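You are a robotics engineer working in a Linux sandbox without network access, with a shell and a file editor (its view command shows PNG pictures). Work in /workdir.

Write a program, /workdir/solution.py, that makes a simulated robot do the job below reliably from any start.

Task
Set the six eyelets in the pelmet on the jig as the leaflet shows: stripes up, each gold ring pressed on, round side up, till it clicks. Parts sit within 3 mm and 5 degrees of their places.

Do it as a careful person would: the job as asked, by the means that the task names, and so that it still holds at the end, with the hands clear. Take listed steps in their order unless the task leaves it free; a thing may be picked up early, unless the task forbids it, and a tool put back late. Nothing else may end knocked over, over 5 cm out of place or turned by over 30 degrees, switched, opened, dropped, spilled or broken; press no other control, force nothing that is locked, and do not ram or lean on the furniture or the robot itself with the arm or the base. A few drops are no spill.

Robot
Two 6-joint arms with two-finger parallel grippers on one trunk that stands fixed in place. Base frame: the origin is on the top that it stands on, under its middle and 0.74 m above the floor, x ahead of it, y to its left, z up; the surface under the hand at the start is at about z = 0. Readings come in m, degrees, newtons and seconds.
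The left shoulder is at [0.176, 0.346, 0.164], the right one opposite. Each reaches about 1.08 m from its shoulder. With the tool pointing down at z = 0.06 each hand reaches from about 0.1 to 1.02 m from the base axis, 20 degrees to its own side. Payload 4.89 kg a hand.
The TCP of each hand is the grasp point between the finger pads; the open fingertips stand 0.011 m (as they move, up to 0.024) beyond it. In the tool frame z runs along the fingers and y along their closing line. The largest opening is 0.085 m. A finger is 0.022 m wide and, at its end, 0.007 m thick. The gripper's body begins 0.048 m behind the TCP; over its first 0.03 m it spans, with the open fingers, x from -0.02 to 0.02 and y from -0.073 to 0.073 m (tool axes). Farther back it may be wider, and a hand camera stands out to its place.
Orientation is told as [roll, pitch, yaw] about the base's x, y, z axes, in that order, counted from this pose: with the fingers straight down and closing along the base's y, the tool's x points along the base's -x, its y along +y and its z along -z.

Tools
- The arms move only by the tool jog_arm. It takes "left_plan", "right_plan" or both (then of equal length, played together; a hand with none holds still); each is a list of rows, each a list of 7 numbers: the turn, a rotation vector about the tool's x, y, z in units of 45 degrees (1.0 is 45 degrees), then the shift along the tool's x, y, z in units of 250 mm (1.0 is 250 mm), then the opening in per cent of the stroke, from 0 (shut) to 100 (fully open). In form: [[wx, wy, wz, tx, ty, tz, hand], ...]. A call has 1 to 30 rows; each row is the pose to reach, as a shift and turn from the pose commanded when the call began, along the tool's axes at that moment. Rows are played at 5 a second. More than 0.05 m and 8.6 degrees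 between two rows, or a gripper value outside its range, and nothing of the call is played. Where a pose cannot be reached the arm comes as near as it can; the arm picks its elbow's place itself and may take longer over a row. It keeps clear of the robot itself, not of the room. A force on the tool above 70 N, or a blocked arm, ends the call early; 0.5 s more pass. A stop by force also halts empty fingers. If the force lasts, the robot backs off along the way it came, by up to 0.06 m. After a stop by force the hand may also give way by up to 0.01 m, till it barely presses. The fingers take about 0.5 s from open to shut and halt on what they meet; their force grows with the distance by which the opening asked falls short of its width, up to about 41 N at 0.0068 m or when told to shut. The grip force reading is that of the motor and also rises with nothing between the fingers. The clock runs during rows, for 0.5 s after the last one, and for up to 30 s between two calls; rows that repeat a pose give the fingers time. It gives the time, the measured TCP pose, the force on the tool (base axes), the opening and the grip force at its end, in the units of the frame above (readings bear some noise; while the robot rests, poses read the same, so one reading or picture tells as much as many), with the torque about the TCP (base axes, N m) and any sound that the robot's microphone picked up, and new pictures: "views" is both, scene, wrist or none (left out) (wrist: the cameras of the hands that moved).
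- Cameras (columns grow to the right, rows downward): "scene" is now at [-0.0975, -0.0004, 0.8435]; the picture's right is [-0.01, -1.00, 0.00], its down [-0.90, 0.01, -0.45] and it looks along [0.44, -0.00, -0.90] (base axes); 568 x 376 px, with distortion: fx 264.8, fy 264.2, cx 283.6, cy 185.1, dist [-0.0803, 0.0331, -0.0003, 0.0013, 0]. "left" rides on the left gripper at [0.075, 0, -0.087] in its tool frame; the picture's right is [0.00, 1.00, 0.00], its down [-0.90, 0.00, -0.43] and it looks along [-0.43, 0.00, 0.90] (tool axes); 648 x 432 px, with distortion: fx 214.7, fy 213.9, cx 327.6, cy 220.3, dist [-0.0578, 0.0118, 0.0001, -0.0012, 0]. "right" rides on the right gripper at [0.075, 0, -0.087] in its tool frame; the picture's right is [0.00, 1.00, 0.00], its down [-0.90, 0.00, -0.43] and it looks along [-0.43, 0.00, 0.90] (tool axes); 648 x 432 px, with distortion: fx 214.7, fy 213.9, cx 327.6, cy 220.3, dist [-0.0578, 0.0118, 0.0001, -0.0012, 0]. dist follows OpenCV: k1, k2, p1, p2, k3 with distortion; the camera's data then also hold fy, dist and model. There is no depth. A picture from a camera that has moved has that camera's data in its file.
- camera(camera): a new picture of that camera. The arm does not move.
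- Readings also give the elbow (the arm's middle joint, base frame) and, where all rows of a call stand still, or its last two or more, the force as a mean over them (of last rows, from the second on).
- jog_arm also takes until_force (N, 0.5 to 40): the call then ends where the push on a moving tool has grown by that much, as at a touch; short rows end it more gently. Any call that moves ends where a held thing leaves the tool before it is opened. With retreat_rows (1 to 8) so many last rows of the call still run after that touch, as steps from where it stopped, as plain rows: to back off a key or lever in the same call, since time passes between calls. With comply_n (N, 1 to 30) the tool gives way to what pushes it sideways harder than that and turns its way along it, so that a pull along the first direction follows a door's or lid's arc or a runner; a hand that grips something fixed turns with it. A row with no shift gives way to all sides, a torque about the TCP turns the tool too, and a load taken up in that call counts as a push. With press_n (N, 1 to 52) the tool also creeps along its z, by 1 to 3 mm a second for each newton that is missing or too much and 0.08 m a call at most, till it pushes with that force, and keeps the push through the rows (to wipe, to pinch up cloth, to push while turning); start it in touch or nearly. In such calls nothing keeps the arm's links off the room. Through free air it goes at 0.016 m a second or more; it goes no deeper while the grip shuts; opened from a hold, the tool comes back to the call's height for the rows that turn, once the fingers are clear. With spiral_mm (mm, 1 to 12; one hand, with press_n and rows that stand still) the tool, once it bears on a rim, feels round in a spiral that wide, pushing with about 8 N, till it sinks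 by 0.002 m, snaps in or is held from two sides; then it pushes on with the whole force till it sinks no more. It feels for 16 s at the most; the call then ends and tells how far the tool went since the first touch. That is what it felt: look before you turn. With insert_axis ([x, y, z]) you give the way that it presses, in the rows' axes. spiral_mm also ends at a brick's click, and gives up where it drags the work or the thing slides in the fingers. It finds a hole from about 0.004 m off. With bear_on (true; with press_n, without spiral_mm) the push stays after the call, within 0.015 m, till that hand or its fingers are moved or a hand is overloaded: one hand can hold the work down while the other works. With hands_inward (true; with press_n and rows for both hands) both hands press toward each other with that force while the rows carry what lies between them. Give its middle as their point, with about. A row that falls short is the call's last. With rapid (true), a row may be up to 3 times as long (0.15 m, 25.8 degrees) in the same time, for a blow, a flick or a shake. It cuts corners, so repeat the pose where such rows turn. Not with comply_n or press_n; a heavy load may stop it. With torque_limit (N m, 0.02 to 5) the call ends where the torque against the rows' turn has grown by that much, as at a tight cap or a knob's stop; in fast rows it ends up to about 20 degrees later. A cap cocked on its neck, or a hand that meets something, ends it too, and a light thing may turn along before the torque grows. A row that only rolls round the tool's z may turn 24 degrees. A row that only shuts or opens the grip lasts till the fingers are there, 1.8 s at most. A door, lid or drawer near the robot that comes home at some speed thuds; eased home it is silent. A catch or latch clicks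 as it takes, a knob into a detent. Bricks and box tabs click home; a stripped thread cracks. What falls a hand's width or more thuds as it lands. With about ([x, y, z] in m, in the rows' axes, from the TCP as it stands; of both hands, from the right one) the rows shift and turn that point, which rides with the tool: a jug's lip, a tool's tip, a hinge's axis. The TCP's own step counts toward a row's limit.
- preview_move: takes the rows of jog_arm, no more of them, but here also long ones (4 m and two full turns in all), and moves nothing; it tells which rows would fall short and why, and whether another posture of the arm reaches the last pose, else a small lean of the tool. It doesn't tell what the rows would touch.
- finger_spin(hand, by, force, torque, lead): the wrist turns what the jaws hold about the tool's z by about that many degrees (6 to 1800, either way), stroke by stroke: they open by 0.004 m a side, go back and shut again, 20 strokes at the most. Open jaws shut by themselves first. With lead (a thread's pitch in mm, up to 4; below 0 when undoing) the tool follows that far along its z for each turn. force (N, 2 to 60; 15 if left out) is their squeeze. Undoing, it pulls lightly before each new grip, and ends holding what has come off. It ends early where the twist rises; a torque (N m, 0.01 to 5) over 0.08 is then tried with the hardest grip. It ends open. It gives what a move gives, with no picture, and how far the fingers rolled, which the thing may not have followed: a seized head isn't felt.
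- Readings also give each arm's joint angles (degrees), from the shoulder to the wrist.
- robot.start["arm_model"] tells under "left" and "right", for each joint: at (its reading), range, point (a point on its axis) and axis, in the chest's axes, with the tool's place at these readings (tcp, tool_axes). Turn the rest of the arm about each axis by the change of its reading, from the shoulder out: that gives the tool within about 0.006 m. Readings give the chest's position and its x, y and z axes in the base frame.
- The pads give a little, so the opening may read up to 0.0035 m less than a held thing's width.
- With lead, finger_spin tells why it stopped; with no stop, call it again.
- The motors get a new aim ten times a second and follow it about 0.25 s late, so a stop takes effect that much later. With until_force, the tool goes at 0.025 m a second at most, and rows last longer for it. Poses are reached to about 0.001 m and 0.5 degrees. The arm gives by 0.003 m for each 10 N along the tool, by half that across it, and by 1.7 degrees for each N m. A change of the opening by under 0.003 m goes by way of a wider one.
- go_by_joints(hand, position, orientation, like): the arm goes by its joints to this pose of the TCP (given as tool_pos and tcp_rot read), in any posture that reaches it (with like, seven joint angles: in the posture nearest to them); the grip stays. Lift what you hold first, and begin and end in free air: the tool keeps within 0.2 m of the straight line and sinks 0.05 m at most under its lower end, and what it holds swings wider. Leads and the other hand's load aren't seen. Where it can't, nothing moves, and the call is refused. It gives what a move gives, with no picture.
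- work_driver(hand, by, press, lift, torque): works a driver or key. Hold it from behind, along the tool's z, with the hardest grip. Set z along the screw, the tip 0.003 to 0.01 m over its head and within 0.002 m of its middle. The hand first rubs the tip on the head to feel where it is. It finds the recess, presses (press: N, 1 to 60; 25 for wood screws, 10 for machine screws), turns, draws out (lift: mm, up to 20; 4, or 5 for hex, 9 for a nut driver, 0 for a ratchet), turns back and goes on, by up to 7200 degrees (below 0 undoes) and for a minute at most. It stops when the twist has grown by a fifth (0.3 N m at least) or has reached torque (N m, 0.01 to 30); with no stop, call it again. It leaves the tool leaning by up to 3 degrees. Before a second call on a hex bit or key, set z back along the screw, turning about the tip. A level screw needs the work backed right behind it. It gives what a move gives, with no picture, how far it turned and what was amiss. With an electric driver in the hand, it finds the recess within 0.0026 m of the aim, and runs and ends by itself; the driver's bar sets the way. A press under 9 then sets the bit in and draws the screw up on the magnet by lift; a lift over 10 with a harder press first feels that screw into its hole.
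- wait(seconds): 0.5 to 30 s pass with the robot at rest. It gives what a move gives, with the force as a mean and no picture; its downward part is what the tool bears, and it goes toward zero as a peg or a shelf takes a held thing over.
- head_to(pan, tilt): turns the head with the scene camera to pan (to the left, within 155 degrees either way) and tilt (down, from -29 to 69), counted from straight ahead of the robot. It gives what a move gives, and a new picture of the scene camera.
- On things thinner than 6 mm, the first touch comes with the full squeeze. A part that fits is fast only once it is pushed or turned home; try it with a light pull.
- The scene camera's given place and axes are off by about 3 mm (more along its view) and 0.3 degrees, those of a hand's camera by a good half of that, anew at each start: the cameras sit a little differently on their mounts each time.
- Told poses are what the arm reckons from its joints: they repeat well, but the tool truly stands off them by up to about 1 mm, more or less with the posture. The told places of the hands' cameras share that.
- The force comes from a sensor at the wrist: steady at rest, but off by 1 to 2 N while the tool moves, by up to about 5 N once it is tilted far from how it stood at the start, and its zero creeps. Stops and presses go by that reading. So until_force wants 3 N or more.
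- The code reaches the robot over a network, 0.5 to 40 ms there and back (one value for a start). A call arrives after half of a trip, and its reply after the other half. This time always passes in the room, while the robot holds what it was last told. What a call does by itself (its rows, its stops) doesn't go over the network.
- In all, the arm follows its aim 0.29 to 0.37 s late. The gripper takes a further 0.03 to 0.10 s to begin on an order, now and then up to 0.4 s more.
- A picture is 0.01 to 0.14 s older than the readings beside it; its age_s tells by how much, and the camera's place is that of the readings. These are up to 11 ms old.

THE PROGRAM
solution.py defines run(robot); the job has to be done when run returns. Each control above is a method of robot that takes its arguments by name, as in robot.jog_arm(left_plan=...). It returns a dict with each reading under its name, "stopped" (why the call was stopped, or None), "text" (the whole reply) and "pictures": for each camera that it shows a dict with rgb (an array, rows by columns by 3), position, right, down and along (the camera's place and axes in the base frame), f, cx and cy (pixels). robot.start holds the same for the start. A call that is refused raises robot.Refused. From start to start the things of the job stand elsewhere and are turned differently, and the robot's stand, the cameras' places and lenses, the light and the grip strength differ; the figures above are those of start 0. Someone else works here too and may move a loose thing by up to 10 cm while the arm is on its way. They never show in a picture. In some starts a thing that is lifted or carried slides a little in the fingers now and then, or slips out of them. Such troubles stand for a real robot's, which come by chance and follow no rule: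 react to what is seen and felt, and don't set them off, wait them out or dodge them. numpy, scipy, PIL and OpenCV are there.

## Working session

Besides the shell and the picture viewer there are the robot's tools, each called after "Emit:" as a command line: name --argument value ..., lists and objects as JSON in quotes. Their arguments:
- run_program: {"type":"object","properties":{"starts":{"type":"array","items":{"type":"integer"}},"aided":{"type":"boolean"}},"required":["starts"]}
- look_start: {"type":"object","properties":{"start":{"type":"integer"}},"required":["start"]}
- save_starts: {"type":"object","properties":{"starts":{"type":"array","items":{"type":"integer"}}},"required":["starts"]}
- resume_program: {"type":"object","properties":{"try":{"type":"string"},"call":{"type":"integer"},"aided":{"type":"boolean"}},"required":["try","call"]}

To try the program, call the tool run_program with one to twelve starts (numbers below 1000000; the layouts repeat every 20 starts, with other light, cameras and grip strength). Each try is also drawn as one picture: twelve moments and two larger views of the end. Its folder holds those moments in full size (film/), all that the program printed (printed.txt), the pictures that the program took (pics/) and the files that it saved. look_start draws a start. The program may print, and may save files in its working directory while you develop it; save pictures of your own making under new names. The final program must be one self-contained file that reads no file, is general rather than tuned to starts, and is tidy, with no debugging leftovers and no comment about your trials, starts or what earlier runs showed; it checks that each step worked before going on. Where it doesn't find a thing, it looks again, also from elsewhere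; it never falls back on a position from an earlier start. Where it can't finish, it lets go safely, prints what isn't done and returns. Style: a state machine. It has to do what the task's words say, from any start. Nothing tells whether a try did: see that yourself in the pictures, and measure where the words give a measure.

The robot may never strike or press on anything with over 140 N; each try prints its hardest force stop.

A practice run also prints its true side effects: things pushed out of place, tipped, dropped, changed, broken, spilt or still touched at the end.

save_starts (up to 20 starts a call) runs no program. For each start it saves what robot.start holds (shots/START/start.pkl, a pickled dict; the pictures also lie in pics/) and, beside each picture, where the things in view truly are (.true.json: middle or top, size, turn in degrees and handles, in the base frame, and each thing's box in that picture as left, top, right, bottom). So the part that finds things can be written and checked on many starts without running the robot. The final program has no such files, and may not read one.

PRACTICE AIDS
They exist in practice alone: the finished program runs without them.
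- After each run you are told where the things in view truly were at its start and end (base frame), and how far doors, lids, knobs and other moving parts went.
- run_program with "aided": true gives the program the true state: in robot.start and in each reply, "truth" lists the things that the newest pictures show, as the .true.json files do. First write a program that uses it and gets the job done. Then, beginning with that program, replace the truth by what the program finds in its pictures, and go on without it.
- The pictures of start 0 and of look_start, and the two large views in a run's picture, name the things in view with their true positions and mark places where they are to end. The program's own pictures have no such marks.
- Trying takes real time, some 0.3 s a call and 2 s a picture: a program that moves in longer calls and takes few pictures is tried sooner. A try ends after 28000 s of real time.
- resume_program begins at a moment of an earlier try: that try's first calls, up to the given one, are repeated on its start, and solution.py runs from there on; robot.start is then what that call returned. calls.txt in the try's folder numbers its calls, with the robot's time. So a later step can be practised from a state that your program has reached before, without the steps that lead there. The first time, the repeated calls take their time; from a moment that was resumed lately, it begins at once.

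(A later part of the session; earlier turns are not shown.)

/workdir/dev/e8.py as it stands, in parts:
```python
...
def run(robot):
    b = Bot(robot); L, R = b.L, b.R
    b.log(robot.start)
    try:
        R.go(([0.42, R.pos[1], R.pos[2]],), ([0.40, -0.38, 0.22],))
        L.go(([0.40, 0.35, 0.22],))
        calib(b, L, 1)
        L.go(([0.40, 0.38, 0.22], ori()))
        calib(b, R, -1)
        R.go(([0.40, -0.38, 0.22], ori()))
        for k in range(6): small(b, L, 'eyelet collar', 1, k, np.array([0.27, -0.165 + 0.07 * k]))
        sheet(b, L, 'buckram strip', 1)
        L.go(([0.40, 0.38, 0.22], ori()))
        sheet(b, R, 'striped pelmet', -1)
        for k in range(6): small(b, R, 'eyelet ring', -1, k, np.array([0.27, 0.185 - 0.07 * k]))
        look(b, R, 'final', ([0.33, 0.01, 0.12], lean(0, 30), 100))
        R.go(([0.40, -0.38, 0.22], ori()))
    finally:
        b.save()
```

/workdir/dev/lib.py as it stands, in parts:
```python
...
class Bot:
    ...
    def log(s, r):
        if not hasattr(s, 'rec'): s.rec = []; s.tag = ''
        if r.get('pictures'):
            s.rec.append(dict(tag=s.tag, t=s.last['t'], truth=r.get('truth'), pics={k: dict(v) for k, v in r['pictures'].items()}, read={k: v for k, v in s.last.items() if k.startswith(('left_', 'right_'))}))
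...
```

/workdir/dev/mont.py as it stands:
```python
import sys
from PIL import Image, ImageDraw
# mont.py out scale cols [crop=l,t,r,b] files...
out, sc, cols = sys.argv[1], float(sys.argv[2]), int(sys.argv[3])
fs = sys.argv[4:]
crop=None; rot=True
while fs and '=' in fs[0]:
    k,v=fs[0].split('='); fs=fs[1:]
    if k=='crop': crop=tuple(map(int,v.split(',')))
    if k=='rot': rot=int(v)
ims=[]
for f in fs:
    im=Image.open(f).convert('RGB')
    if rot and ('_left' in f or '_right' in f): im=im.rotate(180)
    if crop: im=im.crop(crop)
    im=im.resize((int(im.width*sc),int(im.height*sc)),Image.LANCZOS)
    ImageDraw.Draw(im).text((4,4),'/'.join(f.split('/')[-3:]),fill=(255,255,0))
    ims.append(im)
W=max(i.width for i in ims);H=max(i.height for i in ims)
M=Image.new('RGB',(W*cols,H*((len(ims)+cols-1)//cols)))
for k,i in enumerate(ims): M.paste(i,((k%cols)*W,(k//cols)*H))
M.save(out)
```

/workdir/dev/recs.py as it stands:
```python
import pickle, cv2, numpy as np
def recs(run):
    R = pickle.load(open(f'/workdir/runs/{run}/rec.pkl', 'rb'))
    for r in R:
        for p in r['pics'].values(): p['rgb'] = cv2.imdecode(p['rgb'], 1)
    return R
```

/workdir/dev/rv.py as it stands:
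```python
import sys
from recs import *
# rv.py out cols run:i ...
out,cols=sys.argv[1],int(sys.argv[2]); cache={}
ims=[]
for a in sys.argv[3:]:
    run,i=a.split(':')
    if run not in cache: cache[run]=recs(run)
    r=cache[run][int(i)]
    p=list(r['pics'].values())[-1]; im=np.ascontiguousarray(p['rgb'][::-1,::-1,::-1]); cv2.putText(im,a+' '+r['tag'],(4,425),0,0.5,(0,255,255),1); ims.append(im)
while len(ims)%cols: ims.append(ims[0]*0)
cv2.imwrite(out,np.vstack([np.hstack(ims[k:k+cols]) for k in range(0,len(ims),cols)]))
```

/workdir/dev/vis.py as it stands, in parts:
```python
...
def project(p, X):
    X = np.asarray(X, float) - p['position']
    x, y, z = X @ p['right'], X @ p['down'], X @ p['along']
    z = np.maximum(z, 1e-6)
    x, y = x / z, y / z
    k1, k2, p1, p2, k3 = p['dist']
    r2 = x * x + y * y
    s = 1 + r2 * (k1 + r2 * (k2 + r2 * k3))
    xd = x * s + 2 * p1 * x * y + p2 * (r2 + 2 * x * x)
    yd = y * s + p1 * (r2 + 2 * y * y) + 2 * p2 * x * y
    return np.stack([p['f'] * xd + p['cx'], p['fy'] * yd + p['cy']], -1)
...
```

View /workdir/v/a.png

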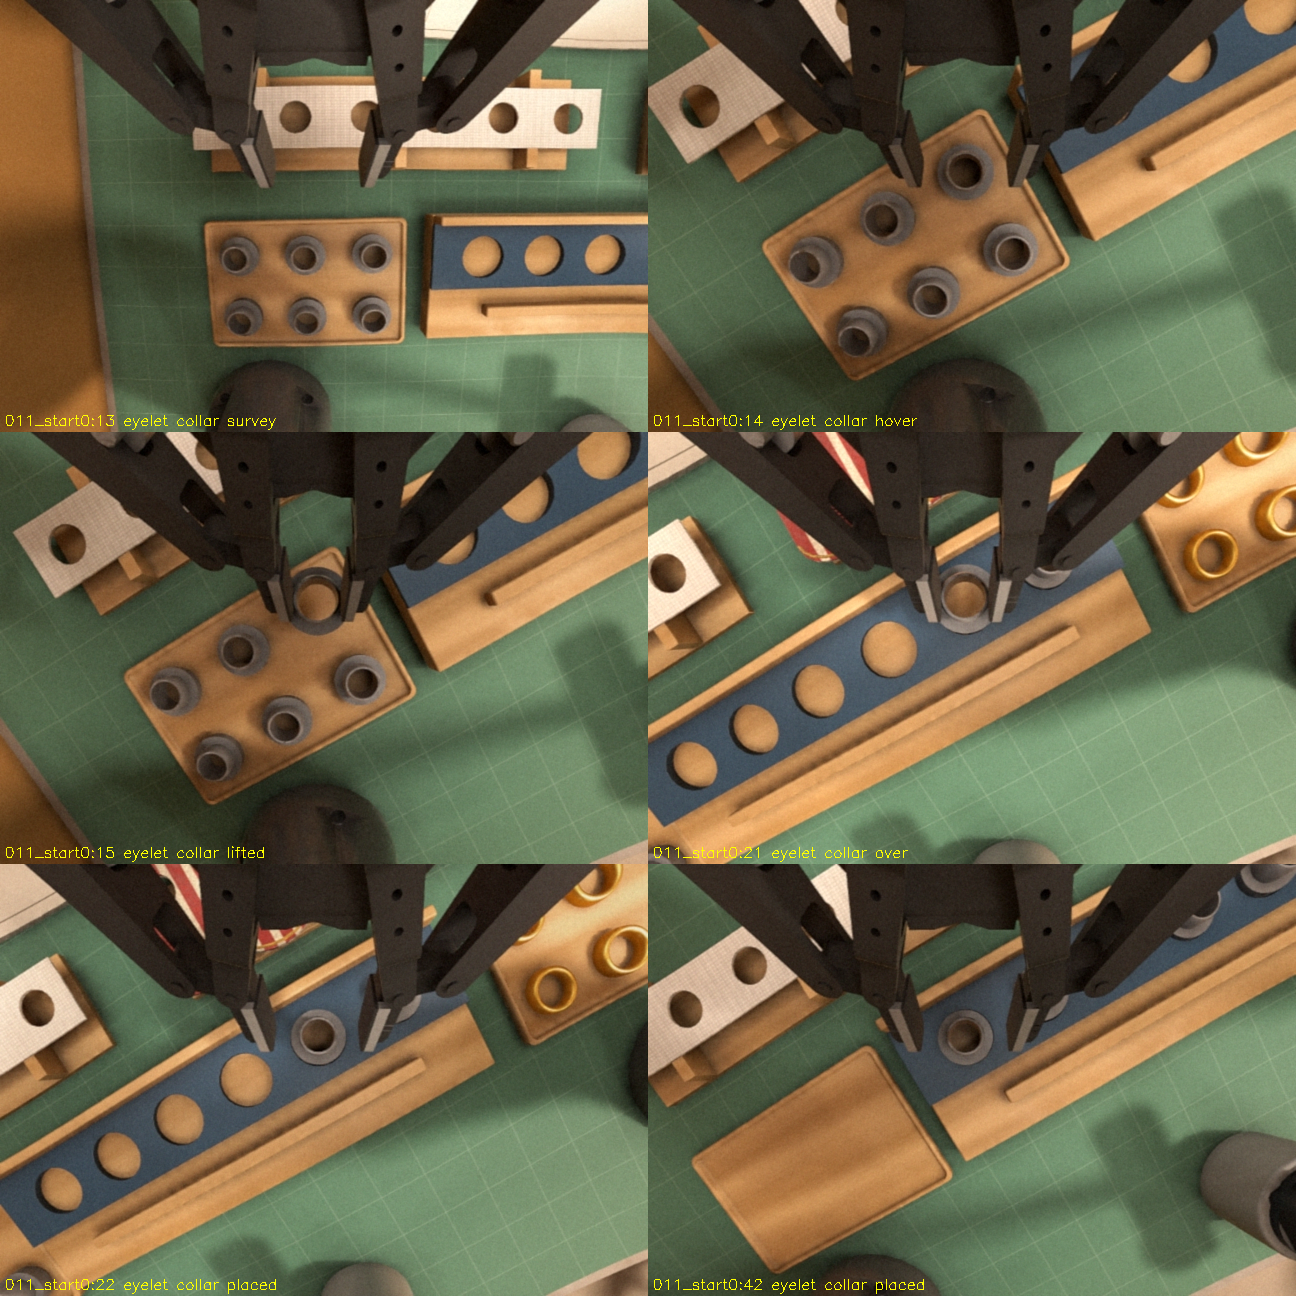

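View /workdir/v/b.png

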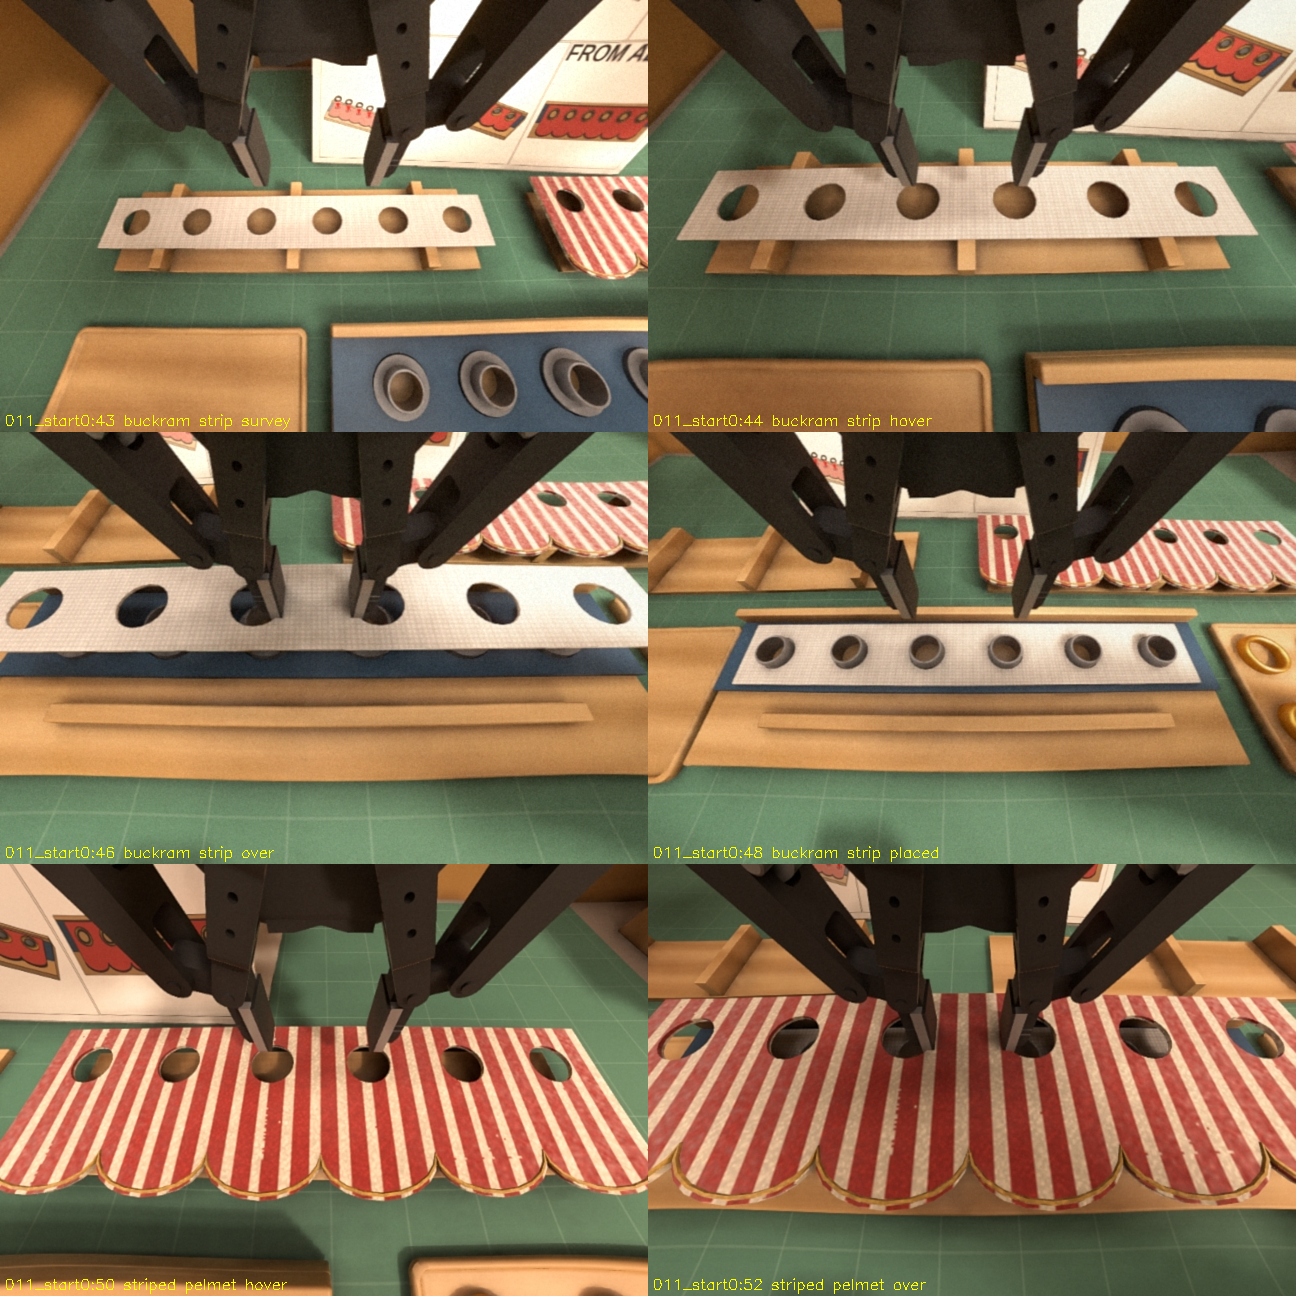

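View /workdir/v/c.png

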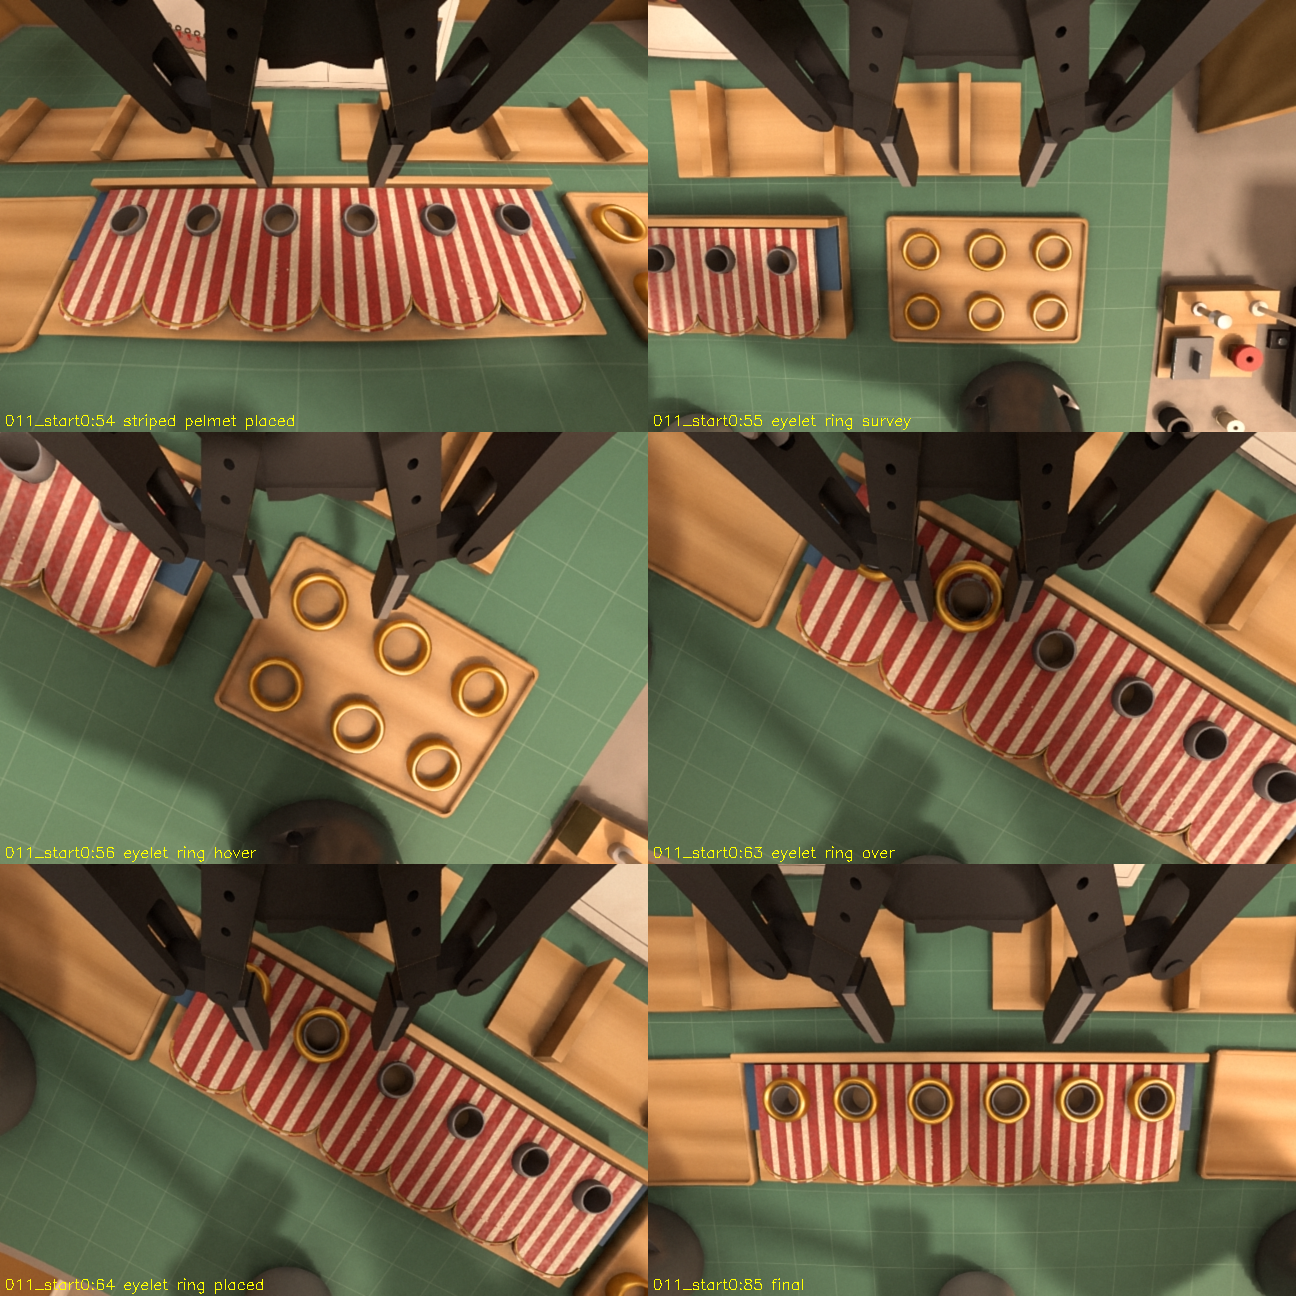

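```bash
cd /workdir/dev; python rv.py ../v/a.png 3 011_start{1,2,3,5,7}:{1,13,56}; python - <<'E'
import cv2
im=cv2.imread('/workdir/v/a.png'); cv2.imwrite('/workdir/v/a.png',cv2.resize(im,None,fx=0.8,fy=0.8,interpolation=cv2.INTER_AREA))
E
cd ..; python dev/mont.py v/b.png 0.5 5 $(for i in $(seq 0 19); do ls shots/$i/pics/*_left.png; done)
```

```text
(no output)
```

View /workdir/v/a.png

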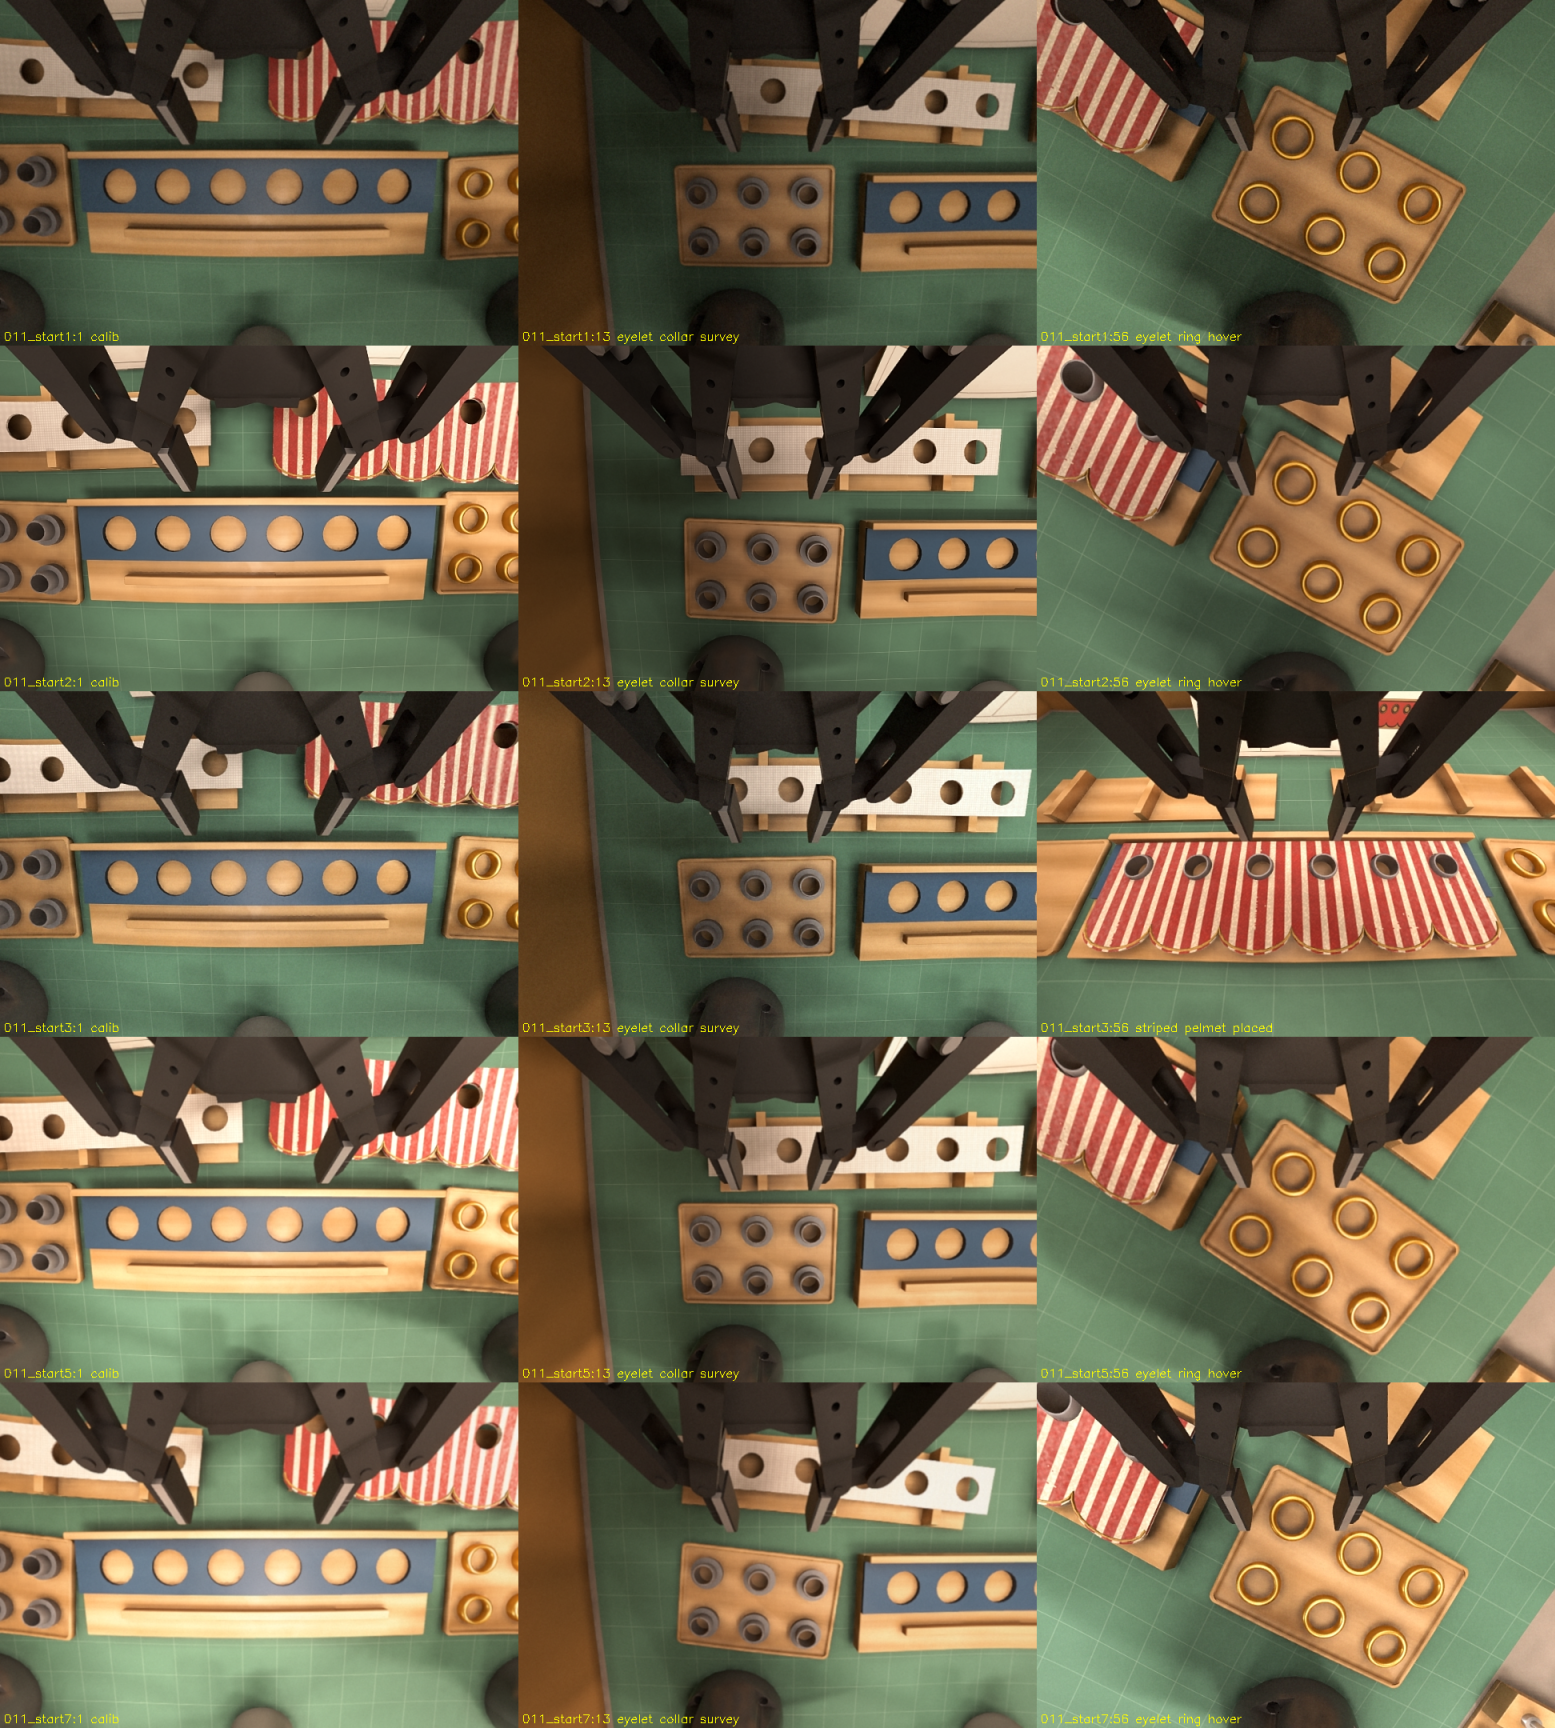

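View /workdir/v/b.png

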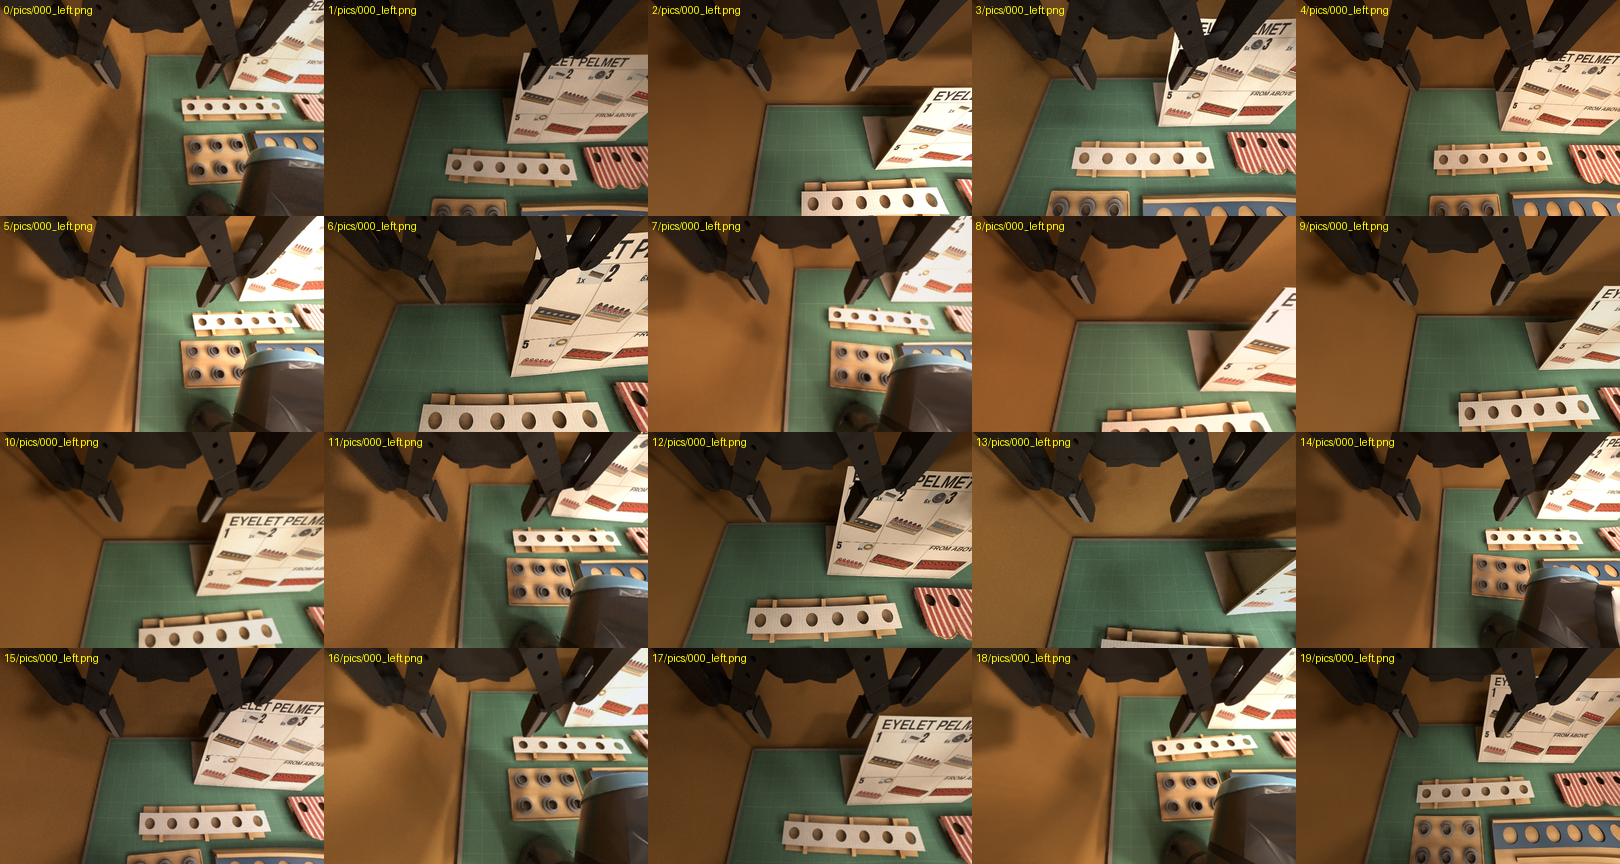

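```bash
cd /workdir/dev; cat > zoom.py <<'E'
import sys
from recs import *
out,cols,sc=sys.argv[1],int(sys.argv[2]),float(sys.argv[3]); cache={}
ims=[]
for a in sys.argv[4:]:
    run,i,cx,cy,h=a.split(':'); cx,cy,h=int(cx),int(cy),int(h)
    if run not in cache: cache[run]=recs(run)
    r=cache[run][int(i)]
    p=list(r['pics'].values())[-1]; im=np.ascontiguousarray(p['rgb'][::-1,::-1,::-1])
    im=cv2.getRectSubPix(im,(2*h,2*h),(cx-.5,cy-.5)); im=cv2.resize(im,(int(sc),int(sc)),interpolation=cv2.INTER_CUBIC)
    cv2.putText(im,a,(4,14),0,0.45,(0,255,255),1); ims.append(im)
while len(ims)%cols: ims.append(ims[0]*0)
cv2.imwrite(out,np.vstack([np.hstack(ims[k:k+cols]) for k in range(0,len(ims),cols)]))
E
python zoom.py ../v/a.png 4 400 011_start0:{14:318:172:45,15:317:168:45,21:317:168:45,22:318:172:45,43:495:385:50,14:165:262:45,48:280:220:30,54:280:220:30,56:320:170:45,57:320:170:45,63:320:168:45,64:322:172:45,54:612:222:36,56:480:258:45,85:135:235:36,85:283:235:36}
```

```text
(no output)
```

View /workdir/v/a.png

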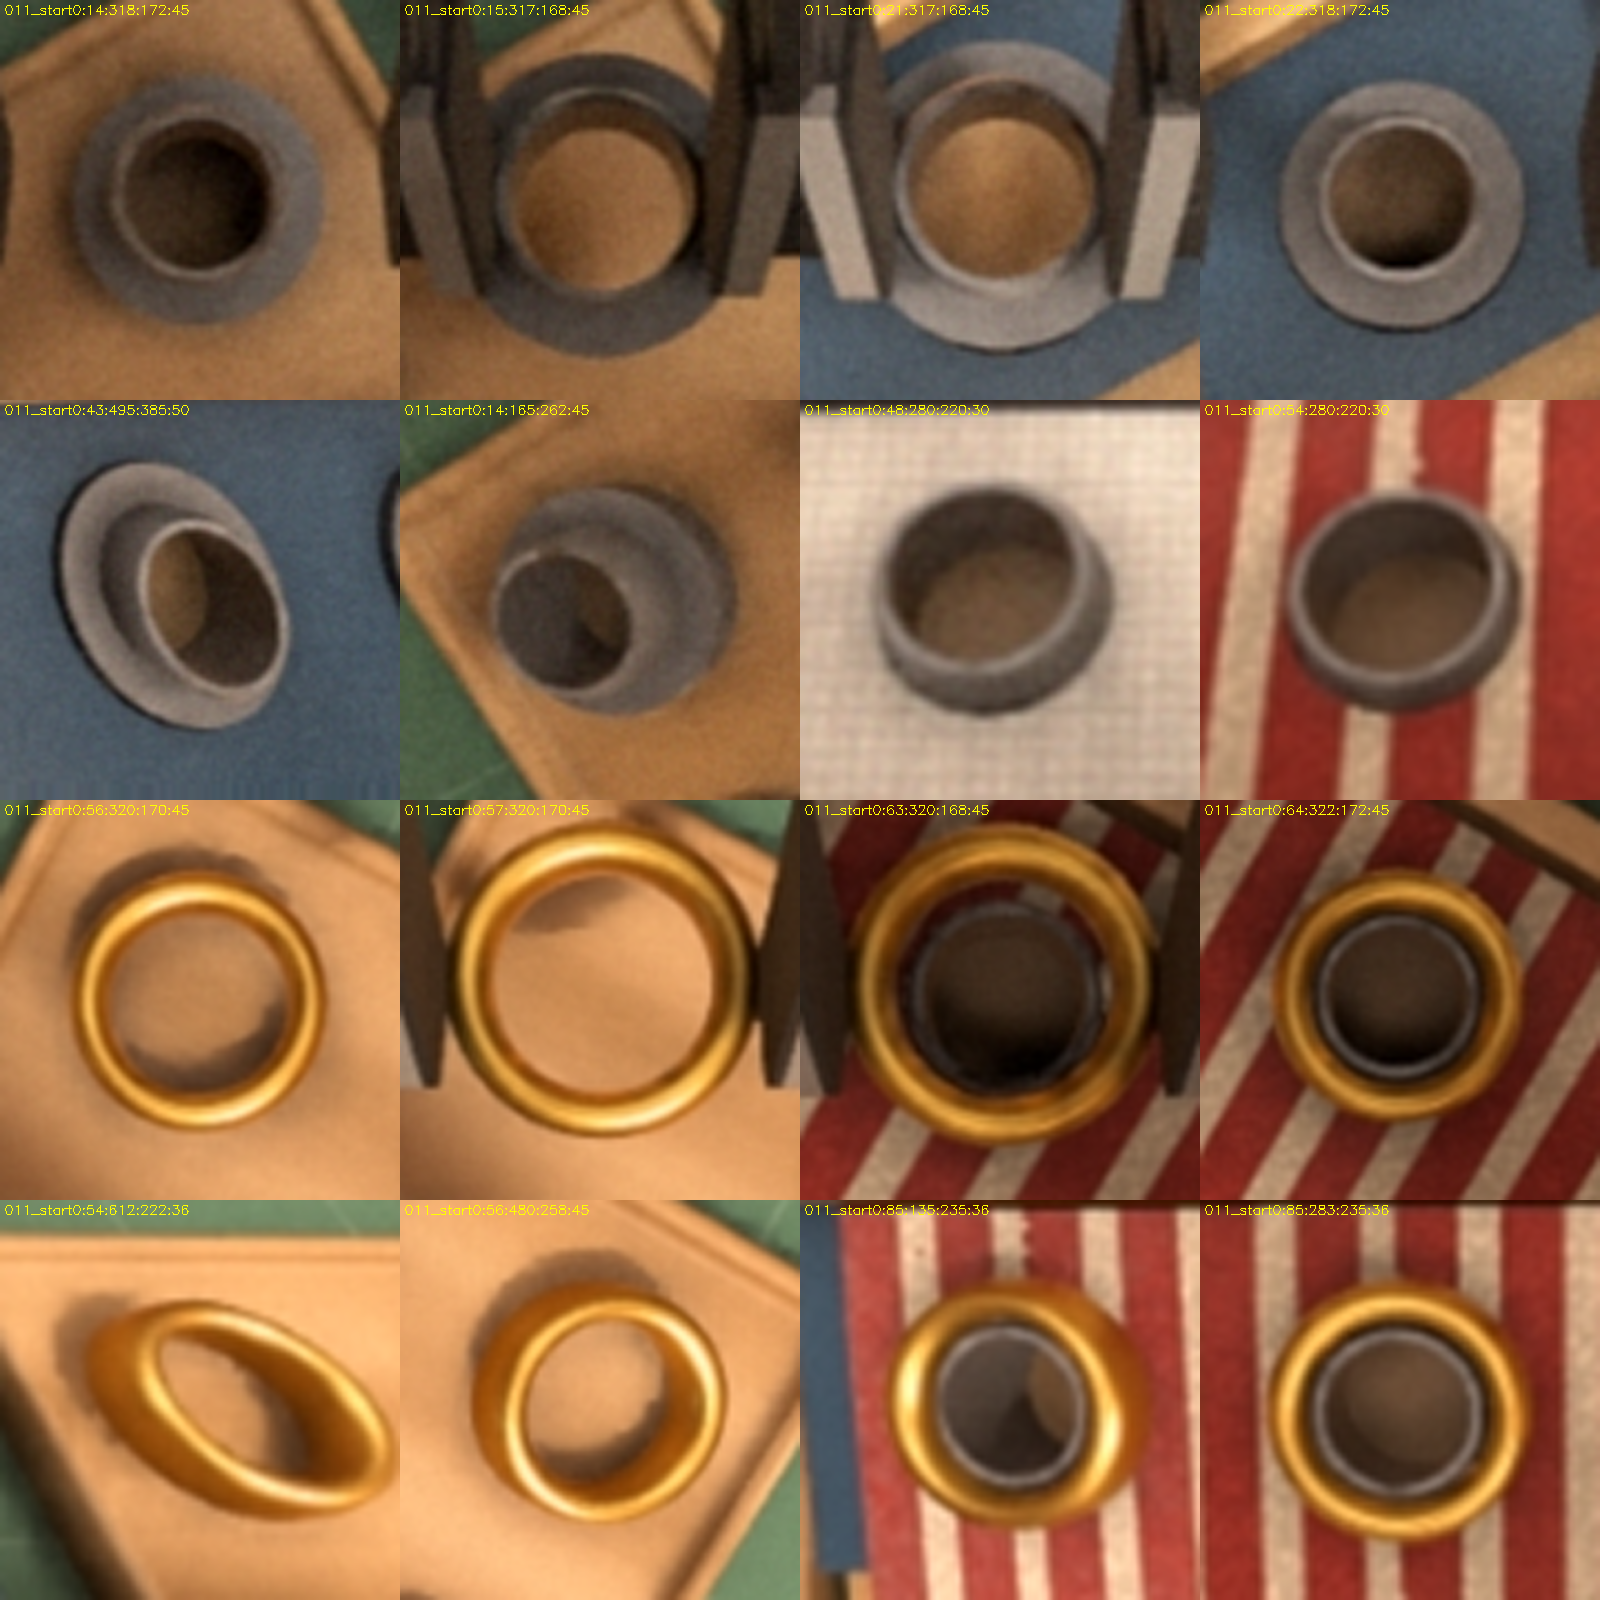

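```bash
cd /workdir/dev; cat > t2.py <<'E'
from recs import *
from vis import *
import matplotlib; matplotlib.use('Agg'); import matplotlib.pyplot as plt
E
python -c "import matplotlib" ; cat > t2.py <<'E'
from recs import *
from vis import *
np.set_printoptions(suppress=True,precision=2,linewidth=200)
th=np.linspace(0,2*np.pi,24,endpoint=False); C=np.stack([np.cos(th),np.sin(th),0*th],1)
def S(p,X):
    p={k:(np.array(v) if isinstance(v,list) else v) for k,v in p.items()}
    uv=project(p,X).astype(np.float32)
    im=cv2.GaussianBlur(p['rgb'].astype(np.float32),(0,0),0.8)
    return cv2.remap(im,uv[None,:,0],uv[None,:,1],cv2.INTER_LINEAR)[0]
D={}
for s in (0,1,2,3,5,7):
    R=recs(f'011_start{s}')
    def add(n,p,X): D.setdefault(n,[]).append(S(p,X))
    for r in R:
        p=list(r['pics'].values())[-1]; T=r['truth']
        if r is R[1] or r is R[7]:
            for k in range(6):
                c=np.array([.27,-.165+.07*k,.02]); add('pocket',p,c+C*.014); add('blue',p,c+[0,0,.005]+C*.029); add('mat',p,c+[-.14,0,-.02]+C*.02)
        if r['tag']=='eyelet collar survey':
            for t in T:
                if t['name']=='eyelet collar' and t['centre'][1]>.28:
                    c=np.array(t['centre']); add('flange',p,c+[0,0,-.003]+C*.0185); add('tray',p,c+[0,0,-.009]+C*.031); add('bore',p,c+[0,0,.009]+C*.007)
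        if r['tag']=='eyelet collar placed':
            t=min([t for t in T if t['name']=='eyelet collar'],key=lambda t:np.hypot(*(np.array(t['centre'])-p['position'])[:2])); c=np.array(t['centre']); add('flange_jig',p,c+[0,0,-.003]+C*.0185)
        if r['tag']=='eyelet ring survey':
            for t in T:
                if t['name']=='eyelet ring' and t['centre'][1]<-.25:
                    c=np.array(t['centre']); add('ring',p,c+[0,0,.003]+C*.0185); add('ringedge',p,c+[0,0,.000]+C*.0205); add('tray2',p,c+[0,0,-.004]+C*.031)
        if r['tag']=='final':
            for k in range(6): add('ring_jig',p,np.array([.27,-.165+.07*k,.04])+C*.0185)
        if r['tag'] in('buckram strip survey','buckram strip placed'):
            t=[t for t in T if t['name']=='buckram strip'][0]
            for k in range(-2,3): add('strip',p,np.array(t['centre'])+[0,.07*k,0]+C*.012)
        if r['tag'] in('striped pelmet hover','striped pelmet placed'):
            t=[t for t in T if t['name']=='striped pelmet'][0]
            for k in range(-2,3): add('pelmet',p,np.array(t['centre'])+[-.015,.07*k,0]+C*.02)
P=np.concatenate(D.pop('pelmet')); m=P[:,0]>1.7*P[:,1]; D['red']=[P[m]]; D['cream']=[P[P[:,0]<1.4*P[:,1]]]
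im=np.full((900,1200,3),255,np.uint8); rng=np.random.default_rng(1)
for n,v in D.items():
    v=np.concatenate(v)+4; r=np.log(v[:,0]/v[:,1]); b=np.log(v[:,1]/v[:,2]); g=v.max(1)
    q=lambda a:np.percentile(a,[2,10,50,90,98])
    print(f'{n:11s} R/G',q(r),'G/B',q(b),'max',q(g).round())
    col=tuple(int(c) for c in rng.integers(0,220,3))
    for i in rng.choice(len(r),400): cv2.circle(im,(int(400+r[i]*550),int(650-b[i]*400)),2,col,-1)
    D[n]=(int(400+np.median(r)*550),int(650-np.median(b)*400),col)
for n,(x,y,col) in D.items(): cv2.putText(im,n,(x,y),0,.7,(0,0,0),2)
cv2.line(im,(400,0),(400,900),(0,0,0));cv2.line(im,(0,650),(1200,650),(0,0,0))
cv2.imwrite('../v/a.png',im)
E
python t2.py
```

```text
pocket      R/G [0.13 0.21 0.3  0.33 0.35] G/B [0.3  0.35 0.42 0.46 0.49] max [167. 180. 225. 258. 259.]
blue        R/G [-0.22 -0.19 -0.1  -0.04 -0.01] G/B [-0.16 -0.14 -0.1  -0.06 -0.04] max [ 79.  89. 117. 149. 161.]
mat         R/G [-0.27 -0.25 -0.22 -0.18 -0.17] G/B [0.22 0.24 0.26 0.29 0.31] max [ 91. 108. 141. 184. 197.]
flange      R/G [0.08 0.1  0.15 0.24 0.31] G/B [0.06 0.08 0.12 0.2  0.29] max [ 37.  56.  90. 140. 175.]
tray        R/G [0.26 0.3  0.34 0.38 0.4 ] G/B [0.32 0.38 0.43 0.48 0.51] max [ 89. 106. 150. 206. 228.]
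bore        R/G [0.16 0.22 0.3  0.36 0.43] G/B [0.12 0.17 0.33 0.46 0.55] max [ 31.  39.  57.  95. 117.]
flange_jig  R/G [0.06 0.07 0.11 0.14 0.16] G/B [0.04 0.05 0.08 0.1  0.11] max [ 69.  86. 119. 151. 167.]
strip       R/G [0.   0.04 0.11 0.15 0.18] G/B [0.07 0.08 0.12 0.14 0.16] max [168. 189. 239. 257. 259.]
ring        R/G [0.09 0.15 0.31 0.45 0.51] G/B [0.37 0.45 0.74 1.11 1.36] max [113. 140. 196. 238. 246.]
ringedge    R/G [0.12 0.2  0.38 0.57 0.62] G/B [0.38 0.47 0.8  1.41 1.75] max [106. 123. 172. 230. 243.]
tray2       R/G [0.26 0.29 0.33 0.38 0.41] G/B [0.34 0.37 0.42 0.48 0.52] max [119. 145. 204. 243. 254.]
ring_jig    R/G [0.06 0.12 0.3  0.46 0.65] G/B [0.27 0.43 0.73 1.03 1.17] max [109. 139. 202. 244. 250.]
red         R/G [0.54 0.66 0.89 1.05 1.1 ] G/B [0.14 0.16 0.19 0.24 0.28] max [142. 159. 197. 222. 231.]
cream       R/G [0.02 0.07 0.17 0.27 0.32] G/B [0.12 0.16 0.19 0.22 0.25] max [197. 214. 249. 258. 259.]Traceback (most recent call last):
  File "<string>", line 1, in <module>
    import matplotlib
ModuleNotFoundError: No module named 'matplotlib'
```

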